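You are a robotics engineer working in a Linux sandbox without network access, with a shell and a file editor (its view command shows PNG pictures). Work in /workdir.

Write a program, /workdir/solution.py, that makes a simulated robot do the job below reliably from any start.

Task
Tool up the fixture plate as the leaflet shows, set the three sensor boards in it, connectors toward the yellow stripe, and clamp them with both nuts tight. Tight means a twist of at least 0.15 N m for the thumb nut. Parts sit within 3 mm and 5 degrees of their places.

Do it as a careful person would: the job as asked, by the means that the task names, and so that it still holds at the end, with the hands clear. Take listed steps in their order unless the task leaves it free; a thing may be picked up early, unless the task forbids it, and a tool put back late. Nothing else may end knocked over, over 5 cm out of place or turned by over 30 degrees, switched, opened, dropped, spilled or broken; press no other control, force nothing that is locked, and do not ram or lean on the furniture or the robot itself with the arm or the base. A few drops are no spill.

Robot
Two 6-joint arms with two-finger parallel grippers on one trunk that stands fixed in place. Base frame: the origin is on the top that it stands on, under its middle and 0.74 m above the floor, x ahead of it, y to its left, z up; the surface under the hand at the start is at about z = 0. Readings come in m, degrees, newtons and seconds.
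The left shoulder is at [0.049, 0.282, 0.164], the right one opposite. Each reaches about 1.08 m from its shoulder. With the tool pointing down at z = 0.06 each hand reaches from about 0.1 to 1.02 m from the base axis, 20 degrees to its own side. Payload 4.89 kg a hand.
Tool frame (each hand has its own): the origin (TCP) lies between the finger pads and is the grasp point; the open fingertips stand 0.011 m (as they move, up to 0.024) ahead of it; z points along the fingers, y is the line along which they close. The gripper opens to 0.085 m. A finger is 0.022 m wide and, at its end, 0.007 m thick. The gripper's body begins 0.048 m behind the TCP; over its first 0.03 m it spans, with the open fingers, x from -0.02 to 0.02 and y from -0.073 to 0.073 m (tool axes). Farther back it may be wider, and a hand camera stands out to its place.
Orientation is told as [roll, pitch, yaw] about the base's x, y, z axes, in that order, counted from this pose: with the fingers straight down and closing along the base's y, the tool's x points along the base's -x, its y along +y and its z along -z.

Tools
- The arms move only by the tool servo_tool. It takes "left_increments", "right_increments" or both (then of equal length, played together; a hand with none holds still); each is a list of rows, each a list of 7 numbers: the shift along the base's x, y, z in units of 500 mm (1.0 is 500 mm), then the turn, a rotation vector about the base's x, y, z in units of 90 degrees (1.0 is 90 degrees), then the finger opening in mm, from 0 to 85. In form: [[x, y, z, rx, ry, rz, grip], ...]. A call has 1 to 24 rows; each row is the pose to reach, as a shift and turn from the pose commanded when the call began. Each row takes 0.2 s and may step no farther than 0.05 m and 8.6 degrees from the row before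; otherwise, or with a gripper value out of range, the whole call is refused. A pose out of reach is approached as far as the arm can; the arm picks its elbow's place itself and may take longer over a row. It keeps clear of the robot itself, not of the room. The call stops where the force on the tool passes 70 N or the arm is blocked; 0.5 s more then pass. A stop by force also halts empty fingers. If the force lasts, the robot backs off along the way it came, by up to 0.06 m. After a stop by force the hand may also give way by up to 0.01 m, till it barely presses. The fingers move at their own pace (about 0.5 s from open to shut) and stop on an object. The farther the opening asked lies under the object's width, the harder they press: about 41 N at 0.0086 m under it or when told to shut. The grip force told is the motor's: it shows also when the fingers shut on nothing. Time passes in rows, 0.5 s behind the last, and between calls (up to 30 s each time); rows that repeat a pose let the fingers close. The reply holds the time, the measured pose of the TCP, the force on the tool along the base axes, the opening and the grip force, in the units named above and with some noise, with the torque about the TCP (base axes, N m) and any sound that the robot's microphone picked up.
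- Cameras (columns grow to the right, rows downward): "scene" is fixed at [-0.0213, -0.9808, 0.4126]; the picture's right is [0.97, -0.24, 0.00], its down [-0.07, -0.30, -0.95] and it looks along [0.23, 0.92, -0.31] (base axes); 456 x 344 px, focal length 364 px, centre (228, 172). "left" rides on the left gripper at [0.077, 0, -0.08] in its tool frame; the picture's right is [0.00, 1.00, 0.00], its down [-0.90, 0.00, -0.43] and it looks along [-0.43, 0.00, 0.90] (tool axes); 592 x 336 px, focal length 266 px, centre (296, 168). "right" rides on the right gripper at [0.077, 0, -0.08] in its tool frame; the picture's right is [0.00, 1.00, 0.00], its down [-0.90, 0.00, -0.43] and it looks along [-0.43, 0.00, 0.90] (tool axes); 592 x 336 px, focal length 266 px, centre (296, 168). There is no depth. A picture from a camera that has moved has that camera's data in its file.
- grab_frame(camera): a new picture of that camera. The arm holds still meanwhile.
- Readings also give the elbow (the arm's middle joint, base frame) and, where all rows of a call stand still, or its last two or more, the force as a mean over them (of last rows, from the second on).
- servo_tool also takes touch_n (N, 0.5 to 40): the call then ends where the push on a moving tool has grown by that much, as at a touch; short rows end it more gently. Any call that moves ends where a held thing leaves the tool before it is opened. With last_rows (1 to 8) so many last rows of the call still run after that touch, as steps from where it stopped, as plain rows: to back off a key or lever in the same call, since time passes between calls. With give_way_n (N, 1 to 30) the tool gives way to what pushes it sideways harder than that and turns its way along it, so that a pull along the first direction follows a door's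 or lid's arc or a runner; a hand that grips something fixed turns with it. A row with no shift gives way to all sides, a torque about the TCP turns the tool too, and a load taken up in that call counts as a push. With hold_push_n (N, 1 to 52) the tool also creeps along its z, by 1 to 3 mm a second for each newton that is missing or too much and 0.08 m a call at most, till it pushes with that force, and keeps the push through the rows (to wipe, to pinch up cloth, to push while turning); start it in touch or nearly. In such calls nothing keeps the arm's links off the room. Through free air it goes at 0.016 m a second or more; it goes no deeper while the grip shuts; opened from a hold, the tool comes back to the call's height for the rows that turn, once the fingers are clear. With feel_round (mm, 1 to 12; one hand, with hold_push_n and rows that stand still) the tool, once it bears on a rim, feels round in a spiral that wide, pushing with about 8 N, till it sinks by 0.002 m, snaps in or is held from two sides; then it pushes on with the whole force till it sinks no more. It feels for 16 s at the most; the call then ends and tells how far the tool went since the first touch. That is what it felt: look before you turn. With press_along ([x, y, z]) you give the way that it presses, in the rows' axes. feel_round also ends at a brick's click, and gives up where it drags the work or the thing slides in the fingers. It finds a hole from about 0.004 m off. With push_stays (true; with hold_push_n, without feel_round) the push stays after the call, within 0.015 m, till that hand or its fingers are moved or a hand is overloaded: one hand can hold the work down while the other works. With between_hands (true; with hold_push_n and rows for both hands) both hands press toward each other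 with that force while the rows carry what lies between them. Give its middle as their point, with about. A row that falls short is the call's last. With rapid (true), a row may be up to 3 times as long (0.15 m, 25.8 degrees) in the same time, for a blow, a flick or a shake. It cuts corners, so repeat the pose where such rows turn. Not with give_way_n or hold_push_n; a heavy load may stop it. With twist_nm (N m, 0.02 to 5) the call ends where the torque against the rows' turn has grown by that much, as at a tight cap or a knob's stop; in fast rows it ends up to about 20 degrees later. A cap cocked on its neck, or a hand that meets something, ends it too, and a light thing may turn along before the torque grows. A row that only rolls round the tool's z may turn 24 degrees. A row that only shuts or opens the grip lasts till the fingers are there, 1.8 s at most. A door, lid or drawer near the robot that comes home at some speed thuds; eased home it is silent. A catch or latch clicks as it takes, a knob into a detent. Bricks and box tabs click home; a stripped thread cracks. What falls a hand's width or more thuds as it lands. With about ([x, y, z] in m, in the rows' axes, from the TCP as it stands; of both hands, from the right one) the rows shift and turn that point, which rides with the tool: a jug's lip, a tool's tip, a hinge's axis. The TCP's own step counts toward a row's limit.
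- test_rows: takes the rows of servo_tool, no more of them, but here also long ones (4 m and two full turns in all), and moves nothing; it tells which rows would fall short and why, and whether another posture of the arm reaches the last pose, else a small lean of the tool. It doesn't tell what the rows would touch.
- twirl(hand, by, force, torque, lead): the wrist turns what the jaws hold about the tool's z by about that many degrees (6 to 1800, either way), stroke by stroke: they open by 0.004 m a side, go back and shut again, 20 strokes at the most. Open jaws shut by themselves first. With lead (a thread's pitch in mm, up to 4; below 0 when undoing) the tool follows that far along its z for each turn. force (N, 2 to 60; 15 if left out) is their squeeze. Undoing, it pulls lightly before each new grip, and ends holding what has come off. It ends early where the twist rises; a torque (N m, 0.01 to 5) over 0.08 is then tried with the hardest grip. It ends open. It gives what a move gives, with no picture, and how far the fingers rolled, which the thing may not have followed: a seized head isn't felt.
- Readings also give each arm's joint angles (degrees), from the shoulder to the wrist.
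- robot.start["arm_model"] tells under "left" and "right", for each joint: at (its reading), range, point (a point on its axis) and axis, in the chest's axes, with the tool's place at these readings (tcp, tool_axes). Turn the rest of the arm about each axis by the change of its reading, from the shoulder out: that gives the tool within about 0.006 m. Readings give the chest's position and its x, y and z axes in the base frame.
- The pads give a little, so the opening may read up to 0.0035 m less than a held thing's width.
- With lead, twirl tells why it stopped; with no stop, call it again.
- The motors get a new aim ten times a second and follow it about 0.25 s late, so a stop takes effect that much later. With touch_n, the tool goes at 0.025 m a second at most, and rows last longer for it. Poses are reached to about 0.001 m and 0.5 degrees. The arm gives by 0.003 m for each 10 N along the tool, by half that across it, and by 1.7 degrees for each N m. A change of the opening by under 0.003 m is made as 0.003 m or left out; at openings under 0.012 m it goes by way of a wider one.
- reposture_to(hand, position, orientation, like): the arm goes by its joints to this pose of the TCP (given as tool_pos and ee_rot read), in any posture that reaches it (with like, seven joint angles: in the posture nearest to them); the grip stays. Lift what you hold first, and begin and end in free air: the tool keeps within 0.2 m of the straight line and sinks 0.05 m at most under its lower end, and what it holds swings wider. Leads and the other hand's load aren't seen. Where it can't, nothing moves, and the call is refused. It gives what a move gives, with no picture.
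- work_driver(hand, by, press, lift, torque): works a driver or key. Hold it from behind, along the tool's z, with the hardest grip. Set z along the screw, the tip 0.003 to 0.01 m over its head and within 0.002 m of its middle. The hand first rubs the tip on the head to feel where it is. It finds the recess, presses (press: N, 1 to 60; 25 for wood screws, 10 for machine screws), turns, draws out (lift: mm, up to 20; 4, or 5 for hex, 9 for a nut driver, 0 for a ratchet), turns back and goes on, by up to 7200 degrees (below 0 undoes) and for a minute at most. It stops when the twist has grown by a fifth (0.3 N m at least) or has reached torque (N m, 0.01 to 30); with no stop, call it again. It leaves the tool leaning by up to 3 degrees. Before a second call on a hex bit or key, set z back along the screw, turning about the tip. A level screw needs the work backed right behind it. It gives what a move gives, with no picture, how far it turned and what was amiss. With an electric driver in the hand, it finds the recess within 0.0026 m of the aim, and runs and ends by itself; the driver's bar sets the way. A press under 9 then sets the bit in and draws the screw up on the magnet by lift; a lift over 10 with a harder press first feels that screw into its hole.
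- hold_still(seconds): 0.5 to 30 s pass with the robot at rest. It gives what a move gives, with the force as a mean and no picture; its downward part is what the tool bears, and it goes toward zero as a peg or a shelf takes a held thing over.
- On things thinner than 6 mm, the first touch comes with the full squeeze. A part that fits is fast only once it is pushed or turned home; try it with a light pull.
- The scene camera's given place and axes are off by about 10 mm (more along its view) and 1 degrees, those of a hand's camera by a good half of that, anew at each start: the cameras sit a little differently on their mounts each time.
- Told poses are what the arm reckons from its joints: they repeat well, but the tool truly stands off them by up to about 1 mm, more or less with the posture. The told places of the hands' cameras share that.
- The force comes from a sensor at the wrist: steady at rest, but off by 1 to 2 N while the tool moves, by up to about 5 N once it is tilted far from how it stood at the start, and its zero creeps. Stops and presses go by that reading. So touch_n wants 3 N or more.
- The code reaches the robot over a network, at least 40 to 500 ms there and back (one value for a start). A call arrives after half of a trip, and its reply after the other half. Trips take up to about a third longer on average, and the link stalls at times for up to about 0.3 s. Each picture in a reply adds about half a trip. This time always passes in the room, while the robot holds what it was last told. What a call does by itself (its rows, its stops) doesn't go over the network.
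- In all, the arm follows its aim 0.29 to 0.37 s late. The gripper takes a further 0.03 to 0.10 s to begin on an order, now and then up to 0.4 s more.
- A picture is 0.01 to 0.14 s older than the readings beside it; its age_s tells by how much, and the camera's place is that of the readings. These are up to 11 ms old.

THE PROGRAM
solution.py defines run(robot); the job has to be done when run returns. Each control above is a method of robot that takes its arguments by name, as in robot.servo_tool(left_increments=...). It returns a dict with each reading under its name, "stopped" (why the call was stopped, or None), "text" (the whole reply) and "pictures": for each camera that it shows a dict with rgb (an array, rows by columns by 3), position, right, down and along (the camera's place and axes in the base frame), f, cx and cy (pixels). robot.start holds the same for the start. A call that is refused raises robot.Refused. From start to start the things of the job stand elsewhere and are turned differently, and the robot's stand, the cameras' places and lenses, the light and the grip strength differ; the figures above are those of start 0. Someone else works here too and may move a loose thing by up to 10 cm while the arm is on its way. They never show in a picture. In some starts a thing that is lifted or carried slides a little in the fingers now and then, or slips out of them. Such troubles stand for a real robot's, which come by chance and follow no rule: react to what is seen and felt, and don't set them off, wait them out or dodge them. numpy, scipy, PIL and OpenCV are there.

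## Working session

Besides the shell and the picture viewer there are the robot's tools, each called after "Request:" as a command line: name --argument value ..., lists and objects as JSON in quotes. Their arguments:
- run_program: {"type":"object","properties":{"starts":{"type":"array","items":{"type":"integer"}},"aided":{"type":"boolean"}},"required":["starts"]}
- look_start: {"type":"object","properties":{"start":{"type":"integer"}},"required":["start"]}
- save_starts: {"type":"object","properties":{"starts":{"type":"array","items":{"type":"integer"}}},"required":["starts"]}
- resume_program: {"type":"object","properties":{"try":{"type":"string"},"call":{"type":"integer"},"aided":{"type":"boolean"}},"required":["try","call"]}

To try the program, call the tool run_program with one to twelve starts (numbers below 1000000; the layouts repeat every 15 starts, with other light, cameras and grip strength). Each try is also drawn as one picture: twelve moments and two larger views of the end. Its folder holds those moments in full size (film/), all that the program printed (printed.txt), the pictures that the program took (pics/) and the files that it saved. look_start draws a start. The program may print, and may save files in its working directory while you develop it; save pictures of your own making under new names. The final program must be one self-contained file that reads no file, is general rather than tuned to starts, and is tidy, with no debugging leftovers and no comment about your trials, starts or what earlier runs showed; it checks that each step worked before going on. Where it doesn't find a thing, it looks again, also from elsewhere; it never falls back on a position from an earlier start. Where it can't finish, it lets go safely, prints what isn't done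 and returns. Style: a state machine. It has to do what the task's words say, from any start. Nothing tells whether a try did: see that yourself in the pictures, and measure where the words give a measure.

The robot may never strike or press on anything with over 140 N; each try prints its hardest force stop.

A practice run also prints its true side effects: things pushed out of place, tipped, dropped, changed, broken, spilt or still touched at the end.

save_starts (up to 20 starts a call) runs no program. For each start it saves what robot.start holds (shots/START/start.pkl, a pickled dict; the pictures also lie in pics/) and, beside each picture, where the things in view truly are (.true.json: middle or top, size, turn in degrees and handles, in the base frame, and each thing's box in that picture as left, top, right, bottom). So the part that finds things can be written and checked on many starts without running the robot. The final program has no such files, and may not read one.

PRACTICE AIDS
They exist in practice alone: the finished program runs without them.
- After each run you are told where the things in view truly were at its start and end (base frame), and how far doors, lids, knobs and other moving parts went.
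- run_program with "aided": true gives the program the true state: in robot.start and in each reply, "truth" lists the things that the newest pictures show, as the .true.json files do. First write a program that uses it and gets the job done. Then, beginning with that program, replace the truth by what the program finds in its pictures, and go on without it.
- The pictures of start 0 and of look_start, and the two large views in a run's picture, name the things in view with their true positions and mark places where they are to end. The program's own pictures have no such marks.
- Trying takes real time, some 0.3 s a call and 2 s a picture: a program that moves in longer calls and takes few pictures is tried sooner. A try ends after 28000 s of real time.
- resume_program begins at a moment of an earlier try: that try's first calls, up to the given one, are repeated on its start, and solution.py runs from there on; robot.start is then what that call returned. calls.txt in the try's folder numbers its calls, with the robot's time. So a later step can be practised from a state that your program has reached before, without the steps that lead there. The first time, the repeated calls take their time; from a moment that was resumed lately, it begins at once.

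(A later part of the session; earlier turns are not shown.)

```bash
cd /workdir && ls -la . src dev data && wc -l src/* dev/*.py
```

```text
.:
total 80
drwxr-xr-x 10 agent agent  4096 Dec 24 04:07 .
drwxr-xr-x 22 root  root   4096 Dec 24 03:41 ..
drwxr-xr-x  2 agent agent  4096 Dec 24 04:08 __pycache__
drwxr-xr-x  2 agent agent  4096 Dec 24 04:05 data
drwxr-xr-x  2 agent agent  4096 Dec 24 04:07 dev
drwxr-xr-x  2 agent agent  4096 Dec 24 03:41 pics
drwxr-xr-x 22 agent agent  4096 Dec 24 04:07 runs
drwxr-xr-x 17 agent agent  4096 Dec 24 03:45 shots
-rw-r--r--  1 agent agent 35340 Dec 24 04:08 solution.py
drwxr-xr-x  2 agent agent  4096 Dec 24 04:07 src
drwxr-xr-x  3 agent agent  4096 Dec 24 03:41 start0

data:
total 126264
drwxr-xr-x  2 agent agent     4096 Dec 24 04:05 .
drwxr-xr-x 10 agent agent     4096 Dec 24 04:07 ..
-rw-r--r--  1 agent agent      332 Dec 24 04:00 cal0_left_cam_0.pkl
-rw-r--r--  1 agent agent      332 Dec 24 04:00 cal0_left_cam_1.pkl
-rw-r--r--  1 agent agent      332 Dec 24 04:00 cal0_left_tool_0.pkl
-rw-r--r--  1 agent agent      332 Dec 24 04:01 cal0_left_tool_1.pkl
-rw-r--r--  1 agent agent      332 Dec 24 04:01 cal0_right_cam_0.pkl
-rw-r--r--  1 agent agent      332 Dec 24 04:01 cal0_right_cam_1.pkl
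-rw-r--r--  1 agent agent      332 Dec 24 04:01 cal0_right_tool_0.pkl
-rw-r--r--  1 agent agent      332 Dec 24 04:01 cal0_right_tool_1.pkl
-rw-r--r--  1 agent agent 37434612 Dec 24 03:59 close0.pkl
-rw-r--r--  1 agent agent      457 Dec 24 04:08 mount0.pkl
-rw-r--r--  1 agent agent  7242819 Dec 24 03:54 survey0.pkl
-rw-r--r--  1 agent agent  6035320 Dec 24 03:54 survey1.pkl
-rw-r--r--  1 agent agent  6035786 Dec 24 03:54 survey10.pkl
-rw-r--r--  1 agent agent  6035792 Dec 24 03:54 survey11.pkl
-rw-r--r--  1 agent agent  6035738 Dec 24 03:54 survey12.pkl
-rw-r--r--  1 agent agent  6035785 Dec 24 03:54 survey13.pkl
-rw-r--r--  1 agent agent  6035771 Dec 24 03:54 survey14.pkl
-rw-r--r--  1 agent agent  6035761 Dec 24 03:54 survey2.pkl
-rw-r--r--  1 agent agent  6035744 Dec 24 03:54 survey3.pkl
-rw-r--r--  1 agent agent  6035835 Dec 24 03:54 survey4.pkl
-rw-r--r--  1 agent agent  6033208 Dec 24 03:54 survey5.pkl
-rw-r--r--  1 agent agent  6034244 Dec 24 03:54 survey6.pkl
-rw-r--r--  1 agent agent  6035735 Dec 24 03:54 survey7.pkl
-rw-r--r--  1 agent agent  6035750 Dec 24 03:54 survey8.pkl
-rw-r--r--  1 agent agent  6034178 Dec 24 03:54 survey9.pkl
-rw-r--r--  1 agent agent    41857 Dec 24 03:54 truth.json

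dev:
total 11564
drwxr-xr-x  2 agent agent    4096 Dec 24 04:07 .
drwxr-xr-x 10 agent agent    4096 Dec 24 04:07 ..
-rw-r--r--  1 agent agent 1167504 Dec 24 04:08 a.png
-rw-r--r--  1 agent agent  299301 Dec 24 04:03 b.png
-rw-r--r--  1 agent agent    1662 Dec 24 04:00 ba0.py
-rw-r--r--  1 agent agent    3460 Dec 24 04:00 ba1.py
-rwxr-xr-x  1 agent agent     356 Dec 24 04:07 build.sh
-rw-r--r--  1 agent agent    1649 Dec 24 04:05 env.py
-rw-r--r--  1 agent agent    1747 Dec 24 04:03 geo.py
-rw-r--r--  1 agent agent    1795 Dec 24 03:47 lib0.py
-rw-r--r--  1 agent agent 4056113 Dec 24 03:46 m0.png
-rw-r--r--  1 agent agent 2471429 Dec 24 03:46 m1.png
-rw-r--r--  1 agent agent 3761011 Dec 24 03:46 m2.png
-rw-r--r--  1 agent agent    1170 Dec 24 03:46 mont.py
-rw-r--r--  1 agent agent     841 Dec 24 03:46 mont2.py
-rw-r--r--  1 agent agent    1090 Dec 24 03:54 ortho.py
-rw-r--r--  1 agent agent     599 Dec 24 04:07 rec.py
-rw-r--r--  1 agent agent     978 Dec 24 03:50 show.py
-rw-r--r--  1 agent agent    1094 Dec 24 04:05 t1.py
-rw-r--r--  1 agent agent    1344 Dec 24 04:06 t2.py
-rw-r--r--  1 agent agent     809 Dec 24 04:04 tk.py
-rw-r--r--  1 agent agent    1883 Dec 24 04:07 x1.py

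src:
total 48
drwxr-xr-x  2 agent agent  4096 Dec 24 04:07 .
drwxr-xr-x 10 agent agent  4096 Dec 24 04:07 ..
-rw-r--r--  1 agent agent  3015 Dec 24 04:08 a_head.py
-rw-r--r--  1 agent agent  5100 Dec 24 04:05 b_kin.py
-rw-r--r--  1 agent agent 10438 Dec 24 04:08 c_shapes.py
-rw-r--r--  1 agent agent 10816 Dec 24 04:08 d_view.py
-rw-r--r--  1 agent agent  3489 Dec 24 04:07 e_arm.py
  103 src/a_head.py
   92 src/b_kin.py
  236 src/c_shapes.py
  207 src/d_view.py
   75 src/e_arm.py
   31 dev/ba0.py
   53 dev/ba1.py
   25 dev/env.py
   22 dev/geo.py
   38 dev/lib0.py
   23 dev/mont.py
   16 dev/mont2.py
   22 dev/ortho.py
   18 dev/rec.py
   17 dev/show.py
   15 dev/t1.py
   18 dev/t2.py
   14 dev/tk.py
   28 dev/x1.py
 1053 total
```

```bash
cd /workdir && cat src/a_head.py src/b_kin.py src/c_shapes.py
```

```text
"""Tools up the fixture plate as the leaflet shows and clamps three sensor boards in it.

Lengths are in metres and angles in degrees unless a name says otherwise. A pose is a
4 x 4 matrix. Parts have their origin in the middle of their underside.
"""
import functools
import itertools
import math

import cv2
import numpy as np
from scipy.spatial.transform import Rotation

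MM = 0.001
UP = np.array([0.0, 0.0, 1.0])


# --------------------------------------------------------------------------------------
# Poses
# --------------------------------------------------------------------------------------

def pose(position=(0.0, 0.0, 0.0), rotation=None):
    result = np.eye(4)
    result[:3, 3] = position
    if rotation is not None:
        result[:3, :3] = rotation
    return result


def turn(axis, degrees):
    """A turn about 'x', 'y' or 'z' as a pose."""
    i, j = {"x": (1, 2), "y": (2, 0), "z": (0, 1)}[axis]
    c, s = math.cos(math.radians(degrees)), math.sin(math.radians(degrees))
    result = np.eye(4)
    result[i, i], result[i, j], result[j, i], result[j, j] = c, -s, s, c
    return result


def flat(x, y, z=0.0, yaw=0.0):
    return pose((x, y, z)) @ turn("z", yaw)


def raised(frame, height):
    return pose((0.0, 0.0, height)) @ frame


def inverse(frame):
    return pose(-frame[:3, :3].T @ frame[:3, 3], frame[:3, :3].T)


def apply(frame, points):
    return np.asarray(points) @ frame[:3, :3].T + frame[:3, 3]


def nudged(frame, step):
    """The pose shifted by step[:3] and turned about its origin by step[3:] (radians)."""
    return pose(frame[:3, 3] + step[:3], cv2.Rodrigues(np.asarray(step[3:], float))[0] @ frame[:3, :3])


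def difference(frame, start):
    """The step that nudges start onto frame."""
    spin = Rotation.from_matrix(frame[:3, :3] @ start[:3, :3].T).as_rotvec()
    return np.concatenate([frame[:3, 3] - start[:3, 3], spin])


def distance(a, b):
    return float(np.linalg.norm(a[:3, 3] - b[:3, 3]))


def angle_between(a, b):
    return math.degrees(np.linalg.norm(difference(a, b)[3:]))


def yaw_of(frame):
    return math.degrees(math.atan2(frame[1, 0] - frame[0, 1], frame[0, 0] + frame[1, 1]))


def tilt_of(frame):
    return math.degrees(math.acos(np.clip(frame[2, 2], -1.0, 1.0)))


def wrap(degrees, period=360.0):
    return (degrees + period / 2) % period - period / 2


def unit(vectors):
    vectors = np.asarray(vectors, float)
    return vectors / np.maximum(np.linalg.norm(vectors, axis=-1, keepdims=True), 1e-12)


def spread(shift, lean, spin=None):
    """Standard deviations of a pose: shift (one or three values), lean and spin (degrees)."""
    angles = np.radians([lean, lean, lean if spin is None else spin])
    return np.concatenate([np.broadcast_to(shift, 3), angles])


DOWN = turn("y", 180.0)


def hand_pose(position, yaw=0.0, pitch=0.0, roll=0.0):
    """The tool pointing down; a positive pitch swings its camera up and over it."""
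    return pose(position) @ turn("z", yaw) @ turn("y", pitch) @ turn("x", roll) @ DOWN


# --------------------------------------------------------------------------------------
# The arms: joints and bulk
# --------------------------------------------------------------------------------------

class Kinematics:
    """One arm with its elbow up. The left arm is worked out as the mirror of a right one."""

    def __init__(self, start, side):
        model = start["arm_model"][side]
        self.mirror = np.diag([1.0, -1.0 if side == "left" else 1.0, 1.0, 1.0])
        chest = np.array(start["chest position"])
        points = (np.array(model["point"]) + chest) @ self.mirror[:3, :3]
        axes = np.array(model["axis"]) @ self.mirror[:3, :3]
        tcp = (np.array(model["tcp"]) + chest) @ self.mirror[:3, :3]
        across = axes[1]
        self.base = points[0]
        self.upper = np.linalg.norm(np.cross(points[3] - points[1], across))
        self.fore = np.linalg.norm(np.cross(points[4] - points[3], across))
        self.offset = abs((points[5] - points[0]) @ across)
        self.wrist = abs((points[6] - points[5]) @ axes[5])
        self.hand = abs((tcp - points[5]) @ axes[6])
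        self.limits = np.delete(np.array(model["range"]), 2, axis=0)

    def joints(self, tool):
        """The six joint angles for a pose of the tool, or None where it is out of reach."""
        tool = self.mirror @ tool @ self.mirror
        x, z = tool[:3, 0], tool[:3, 2]
        centre = tool[:3, 3] - self.hand * z - self.base
        radius = math.hypot(centre[0], centre[1])
        if radius < self.offset + 0.012:
            return None
        swing = math.atan2(centre[1], centre[0]) - math.asin(self.offset / radius)
        ahead = np.array([math.cos(swing), math.sin(swing), 0.0])
        across = np.array([-ahead[1], ahead[0], 0.0])
        if abs(z @ across) > 0.95:
            return None
        link = unit(np.cross(z, across))
        out, up = (centre - self.wrist * link) @ ahead, (centre - self.wrist * link)[2]
        bend = (out ** 2 + up ** 2 - self.upper ** 2 - self.fore ** 2) / (2 * self.upper * self.fore)
        if abs(bend) > 0.985:
            return None
        elbow = math.acos(bend)
        lift = math.atan2(out, up) - math.atan2(self.fore * math.sin(elbow), self.upper + self.fore * bend)
        nod = lift + elbow - math.atan2(-link[2], link @ ahead)
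        roll = math.atan2(-x @ np.cross(z, link), -x @ link)
        angles = np.degrees([swing, lift, elbow, nod, math.pi / 2 - math.asin(z @ across), roll])
        inside = (angles > self.limits[:, 0] + 2.0) & (angles < self.limits[:, 1] - 2.0)
        return angles if inside.all() else None

    def frames(self, angles):
        """For rows of joint angles: the arm's own directions, its joints' places, the tool poses."""
        q = np.radians(np.atleast_2d(angles))
        sin, cos = (lambda a: np.sin(a)[:, None]), (lambda a: np.cos(a)[:, None])
        ahead = np.stack([np.cos(q[:, 0]), np.sin(q[:, 0]), 0 * q[:, 0]], axis=1)
        across = np.cross(UP, ahead)
        elbow = self.base + self.upper * (ahead * sin(q[:, 1]) + UP * cos(q[:, 1]))
        wrist = elbow + self.fore * (ahead * sin(q[:, 1] + q[:, 2]) + UP * cos(q[:, 1] + q[:, 2]))
        nod = q[:, 1] + q[:, 2] - q[:, 3]
        link = ahead * cos(nod) - UP * sin(nod)
        z = -np.cross(link, across) * sin(q[:, 4]) + across * cos(q[:, 4])
        x = -link * cos(q[:, 5]) - np.cross(z, link) * sin(q[:, 5])
        centre = wrist + self.offset * across + self.wrist * link
        tools = np.tile(np.eye(4), (len(q), 1, 1))
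        tools[:, :3] = np.stack([x, np.cross(z, x), z, centre + self.hand * z], axis=2)
        return across, link, elbow, wrist, centre, self.mirror @ tools @ self.mirror

    def tools(self, angles):
        return self.frames(angles)[-1]

    def balls(self, angles):
        """Balls that fill the links: centres (rows, balls, 3), radii, and each ball's link.

        Links: 0 foot, 1 shoulder, 2 upper arm, 3 forearm, 4 wrist, 5 flange.
        """
        across, link, elbow, wrist, centre, tools = self.frames(angles)
        base = np.broadcast_to(self.base, across.shape)
        z = tools[:, :3, 2] @ self.mirror[:3, :3]
        side = self.offset * across
        rods = [(0, base - 0.10 * UP, base + 0.02 * UP, 0.060, 5),
                (1, base + 0.038 * across, base + 0.158 * across, 0.060, 5),
                (2, base + 0.138 * across, elbow + 0.138 * across, 0.050, 14),
                (3, elbow + 0.027 * across, elbow + 0.147 * across, 0.056, 4),
                (3, elbow + 0.007 * across, wrist + 0.007 * across, 0.040, 14),
                (4, wrist - 0.013 * across, wrist + side, 0.041, 6),
                (4, wrist + side - 0.01 * link, centre, 0.041, 5),
                (5, centre - 0.02 * z, centre + 0.10 * z, 0.041, 6)]
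        centres = [a + (b - a) * t for _, a, b, _, n in rods for t in np.linspace(0, 1, n)]
        radii = np.array([rod[3] for rod in rods for _ in range(rod[4])])
        links = np.array([rod[0] for rod in rods for _ in range(rod[4])])
        return np.stack(centres, axis=1) @ self.mirror[:3, :3], radii, links


# --------------------------------------------------------------------------------------
# Shapes of the plate, the parts and the hand
# --------------------------------------------------------------------------------------

PLATE_TOP = 0.042
PLATE_HALF = (0.089, 0.151)
SLOTS = (-0.082, 0.0, 0.082)
STUDS = (-0.138, 0.138)
STUD_HEIGHT = 0.048
DOWEL_HEIGHT = 0.010
DOWEL_ROW = 0.0515
LEDGE = 0.014
PEG = 0.010
BOARD_THICKNESS = 0.0016

# Colour mixes that rise on crossing an edge outward.
BRIGHTER = (0.30, 0.59, 0.11)
DARKER = (-0.30, -0.59, -0.11)
OFF_RED = (-0.8, 0.4, 0.4)
OFF_YELLOW = (-0.4, -0.4, 0.8)
OFF_GREY = (-1.0, 0.0, 1.0)
ANY = (0.0, 0.0, 0.0)


class Shape:
    """Solid boxes and upright cylinders, and the edges on them that a camera can measure.

    An edge point has a tangent, an outward direction, a colour cue and a role: a STEP is
    measured wherever it shows, a RIDGE is a thin bright line, an OUTLINE is measured only
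    where the shape does not lie behind it.
    """

    STEP, RIDGE, OUTLINE = 0, 1, 2

    def __init__(self):
        self.boxes, self.cylinders, self.sides = [], [], []
        self.edges = np.zeros((0, 14))

    def _add(self, points, tangents, outward, cue, role, weight):
        columns = [np.broadcast_to(c, (len(points), 3)) for c in (points, tangents, outward, cue)]
        extra = np.broadcast_to([role, weight], (len(points), 2))
        self.edges = np.vstack([self.edges, np.hstack(columns + [extra])])

    def line(self, a, b, outward, cue, role=STEP, pitch=0.003, weight=1.0):
        a, b = np.array(a, float), np.array(b, float)
        length = np.linalg.norm(b - a)
        count = max(1, round(length / pitch) - 1)
        points = a + (b - a) * ((np.arange(count) + 1) / (count + 1))[:, None]
        self._add(points, (b - a) / length, unit(outward), cue, role, weight)

    def rectangle(self, x0, x1, y0, y1, z, cue, role=STEP, pitch=0.003, weight=1.0):
        corners = [(x0, y0, z), (x1, y0, z), (x1, y1, z), (x0, y1, z)]
        for k, outward in enumerate([(0, -1, 0), (1, 0, 0), (0, 1, 0), (-1, 0, 0)]):
            self.line(corners[k], corners[(k + 1) % 4], outward, cue, role, pitch, weight)

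    def circle(self, centre, radius, cue, role=STEP, count=12, weight=1.0, lean=0.0):
        angles = (np.arange(count) + 0.5) * 2 * math.pi / count
        radial = np.stack([np.cos(angles), np.sin(angles), 0 * angles], axis=1)
        self._add(np.array(centre) + radius * radial, np.cross(UP, radial), unit(radial + lean * UP), cue, role, weight)

    def box(self, x0, x1, y0, y1, z0, z1, cue=None, pitch=0.003):
        low, high = np.array([x0, y0, z0]), np.array([x1, y1, z1])
        self.boxes.append((low, high))
        if cue is None:
            return
        for along in range(3):
            others = [axis for axis in range(3) if axis != along]
            for ends in itertools.product((0, 1), repeat=2):
                a, b, outward = low.copy(), high.copy(), np.zeros(3)
                for axis, end in zip(others, ends):
                    a[axis] = b[axis] = (low, high)[end][axis]
                    outward[axis] = 2 * end - 1
                self.line(a, b, outward, cue, self.OUTLINE, pitch)

    def cylinder(self, x, y, radius, z0, z1, cue=None):
        self.cylinders.append((np.array([x, y]), radius, z0, z1))
        if cue is not None:
            self.circle((x, y, z0), radius, cue, self.OUTLINE, 24, lean=-1.0)
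            self.circle((x, y, z1), radius, cue, self.OUTLINE, 24, lean=1.0)
            self.sides.append((np.array([x, y]), radius, z0, z1, cue))

    def hides(self, eye, points):
        """Which points the shape hides from the eye; all in the shape's own axes."""
        rays = points - eye
        rays = np.where(np.abs(rays) < 1e-9, 1e-9, rays)
        hidden = np.zeros(len(points), bool)
        for low, high in self.boxes:
            a, b = (low - eye) / rays, (high - eye) / rays
            enter, leave = np.minimum(a, b).max(axis=1), np.maximum(a, b).min(axis=1)
            hidden |= (enter < leave) & (enter < 1.0) & (leave > 0.0)
        for centre, radius, z0, z1 in self.cylinders:
            start, square = eye[:2] - centre, (rays[:, :2] ** 2).sum(axis=1)
            middle = -(rays[:, :2] @ start) / square
            rest = middle ** 2 - (start @ start - radius ** 2) / square
            half = np.sqrt(np.maximum(rest, 0.0))
            a, b = (z0 - eye[2]) / rays[:, 2], (z1 - eye[2]) / rays[:, 2]
            enter, leave = np.maximum(middle - half, np.minimum(a, b)), np.minimum(middle + half, np.maximum(a, b))
            hidden |= (rest > 0) & (enter < leave) & (enter < 1.0) & (leave > 0.0)
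        return hidden

    def edges_from(self, eye):
        """The edge points in sight from the eye, and their outward directions across the sight line."""
        extra = Shape()
        for centre, radius, z0, z1, cue in self.sides:
            toward = eye[:2] - centre
            if np.linalg.norm(toward) > 2.5 * radius:
                for sign in (-1, 1):
                    angle = math.atan2(toward[1], toward[0]) + sign * math.acos(radius / np.linalg.norm(toward))
                    radial = np.array([math.cos(angle), math.sin(angle), 0.0])
                    foot = np.append(centre, 0.0) + radius * radial
                    extra.line(foot + z0 * UP, foot + z1 * UP, radial, cue, self.OUTLINE, 0.002)
        edges = np.vstack([self.edges, extra.edges])
        points, sight = edges[:, :3], unit(edges[:, :3] - eye)
        outward = np.cross(edges[:, 3:6], sight)
        steep = np.linalg.norm(outward, axis=1) > 0.3
        outward = unit(outward) * np.sign((outward * edges[:, 6:9]).sum(axis=1))[:, None]
        outline = edges[:, 12] == self.OUTLINE
        probe = np.where(outline[:, None], points + 0.5 * MM * outward + 0.2 * sight, points - 0.5 * MM * sight)
        keep = steep & ~self.hides(eye, probe)
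        return edges[keep], outward[keep]

    def skin(self, pitch):
        """Points spread through the shape, its corners included."""
        def steps(a, b):
            return np.linspace(a, b, max(2, math.ceil((b - a) / pitch) + 1))

        points = [p for low, high in self.boxes for p in itertools.product(*map(steps, low, high))]
        for centre, radius, z0, z1 in self.cylinders:
            for r, z in itertools.product(steps(0.0, radius), steps(z0, z1)):
                angles = np.linspace(0, 2 * math.pi, max(1, math.ceil(2 * math.pi * r / min(pitch, radius / 2))), False)
                points += [(centre[0] + r * math.cos(a), centre[1] + r * math.sin(a), z) for a in angles]
        return np.array(points)


def plate_shape():
    """The plate, with its origin in the middle of its top and x toward the yellow stripe."""
    shape, (hx, hy) = Shape(), PLATE_HALF
    shape.box(-hx, hx, -hy, hy, -PLATE_TOP, 0.0)
    shape.rectangle(-hx, hx, -hy, hy, 0.0, DARKER, pitch=0.006)
    shape.line((0.0696, -0.108, 0), (0.0696, 0.108, 0), (-1, 0, 0), OFF_YELLOW, pitch=0.006)
    for sign in (-1, 1):
        shape.line((0.0696, sign * 0.108, 0), (0.087, sign * 0.108, 0), (0, sign, 0), OFF_YELLOW)
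    for y in SLOTS:
        shape.circle((0, y, 0), 0.0039, BRIGHTER)
        for x, dy in itertools.product((-DOWEL_ROW, DOWEL_ROW), (-0.018, 0.018)):
            shape.cylinder(x, y + dy, 0.003, 0.0, DOWEL_HEIGHT)
    for y in STUDS:
        shape.cylinder(0.0, y, 0.003, 0.0, STUD_HEIGHT)
    return shape


def pin_shape():
    shape = Shape()
    shape.cylinder(0, 0, 0.0036, 0.0, PEG)
    shape.cylinder(0, 0, 0.007, PEG, PEG + LEDGE, OFF_GREY)
    return shape


def block_shape():
    """The stop block, with its ledge toward +x."""
    shape = Shape()
    shape.box(-0.013, 0.013, -0.030, 0.030, 0.0, LEDGE, OFF_RED)
    shape.box(-0.013, 0.0045, -0.030, 0.030, 0.0, 0.021, OFF_RED)
    for y0, y1 in ((-0.030, -0.0275), (0.0275, 0.030)):
        shape.box(-0.013, 0.013, y0, y1, 0.0, 0.021, OFF_RED)
    shape.edges = shape.edges[np.unique(shape.edges[:, :3].round(5), axis=0, return_index=True)[1]]
    for y in (-0.018, 0.018):
        shape.circle((-0.004, y, 0.021), 0.0032, BRIGHTER, weight=2.0)
    return shape


def sleeve_shape():
    shape = Shape()
    shape.cylinder(0, 0, 0.009, 0.0, 0.019, OFF_YELLOW)
    shape.circle((0, 0, 0.019), 0.0035, BRIGHTER)
    return shape


def nut_shape():
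    shape = Shape()
    shape.cylinder(0, 0, 0.008, 0.0, 0.008)
    shape.cylinder(0, 0, 0.0126, 0.008, 0.020, ANY)
    shape.circle((0, 0, 0.020), 0.003, BRIGHTER, weight=2.0)
    return shape


def bar_shape():
    """The hold-down bar, along y, on its rubber pad."""
    shape = Shape()
    shape.box(-0.011, 0.011, -0.151, 0.151, 0.003, 0.015, BRIGHTER, pitch=0.005)
    shape.box(-0.008, 0.008, -0.115, 0.115, 0.0, 0.003)
    for y in STUDS:
        shape.circle((0, y, 0.015), 0.0035, BRIGHTER)
    return shape


def board_shape():
    """The sensor board, with its connector toward +x."""
    shape, top = Shape(), BOARD_THICKNESS
    shape.box(-0.040, 0.040, -0.025, 0.025, 0.0, top)
    shape.box(0.020, 0.032, -0.015, 0.015, top, 0.0125)
    shape.rectangle(-0.0395, 0.0395, -0.0245, 0.0245, top, BRIGHTER, Shape.RIDGE)
    return shape


def fingertip(gap):
    """How far the fingertips stand ahead of the TCP at an opening."""
    return math.sqrt(0.05715 ** 2 - (gap / 2 - 0.005) ** 2) - 0.0325


def finger_shape(gap):
    """Both fingers and their links in the tool's axes."""
    shape, half, tip = Shape(), gap / 2, fingertip(gap)
    for sign in (-1, 1):
        for width, y0, y1, z0, z1 in ((0.011, half, half + 0.0075, tip - 0.038, tip),
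                                      (0.008, half + 0.005, half + 0.015, tip - 0.038, tip - 0.018),
                                      (0.014, half + 0.002, half + 0.031, tip - 0.060, tip - 0.034)):
            shape.box(-width, width, min(sign * y0, sign * y1), max(sign * y0, sign * y1), z0, z1)
    reach = 0.058 + 0.015 * gap / 0.085
    shape.box(-0.020, 0.020, -reach, reach, -0.085, -0.048)
    return shape


def palm_shape():
    """The gripper's housing and the camera on its bracket, in the tool's axes."""
    shape = Shape()
    shape.cylinder(0, 0, 0.042, -0.150, -0.078)
    shape.box(0.030, 0.095, -0.024, 0.024, -0.125, -0.072)
    return shape


PLATE = plate_shape()
SHAPES = {"pin": pin_shape(), "block": block_shape(), "board": board_shape(),
          "sleeve": sleeve_shape(), "bar": bar_shape(), "nut": nut_shape()}
```

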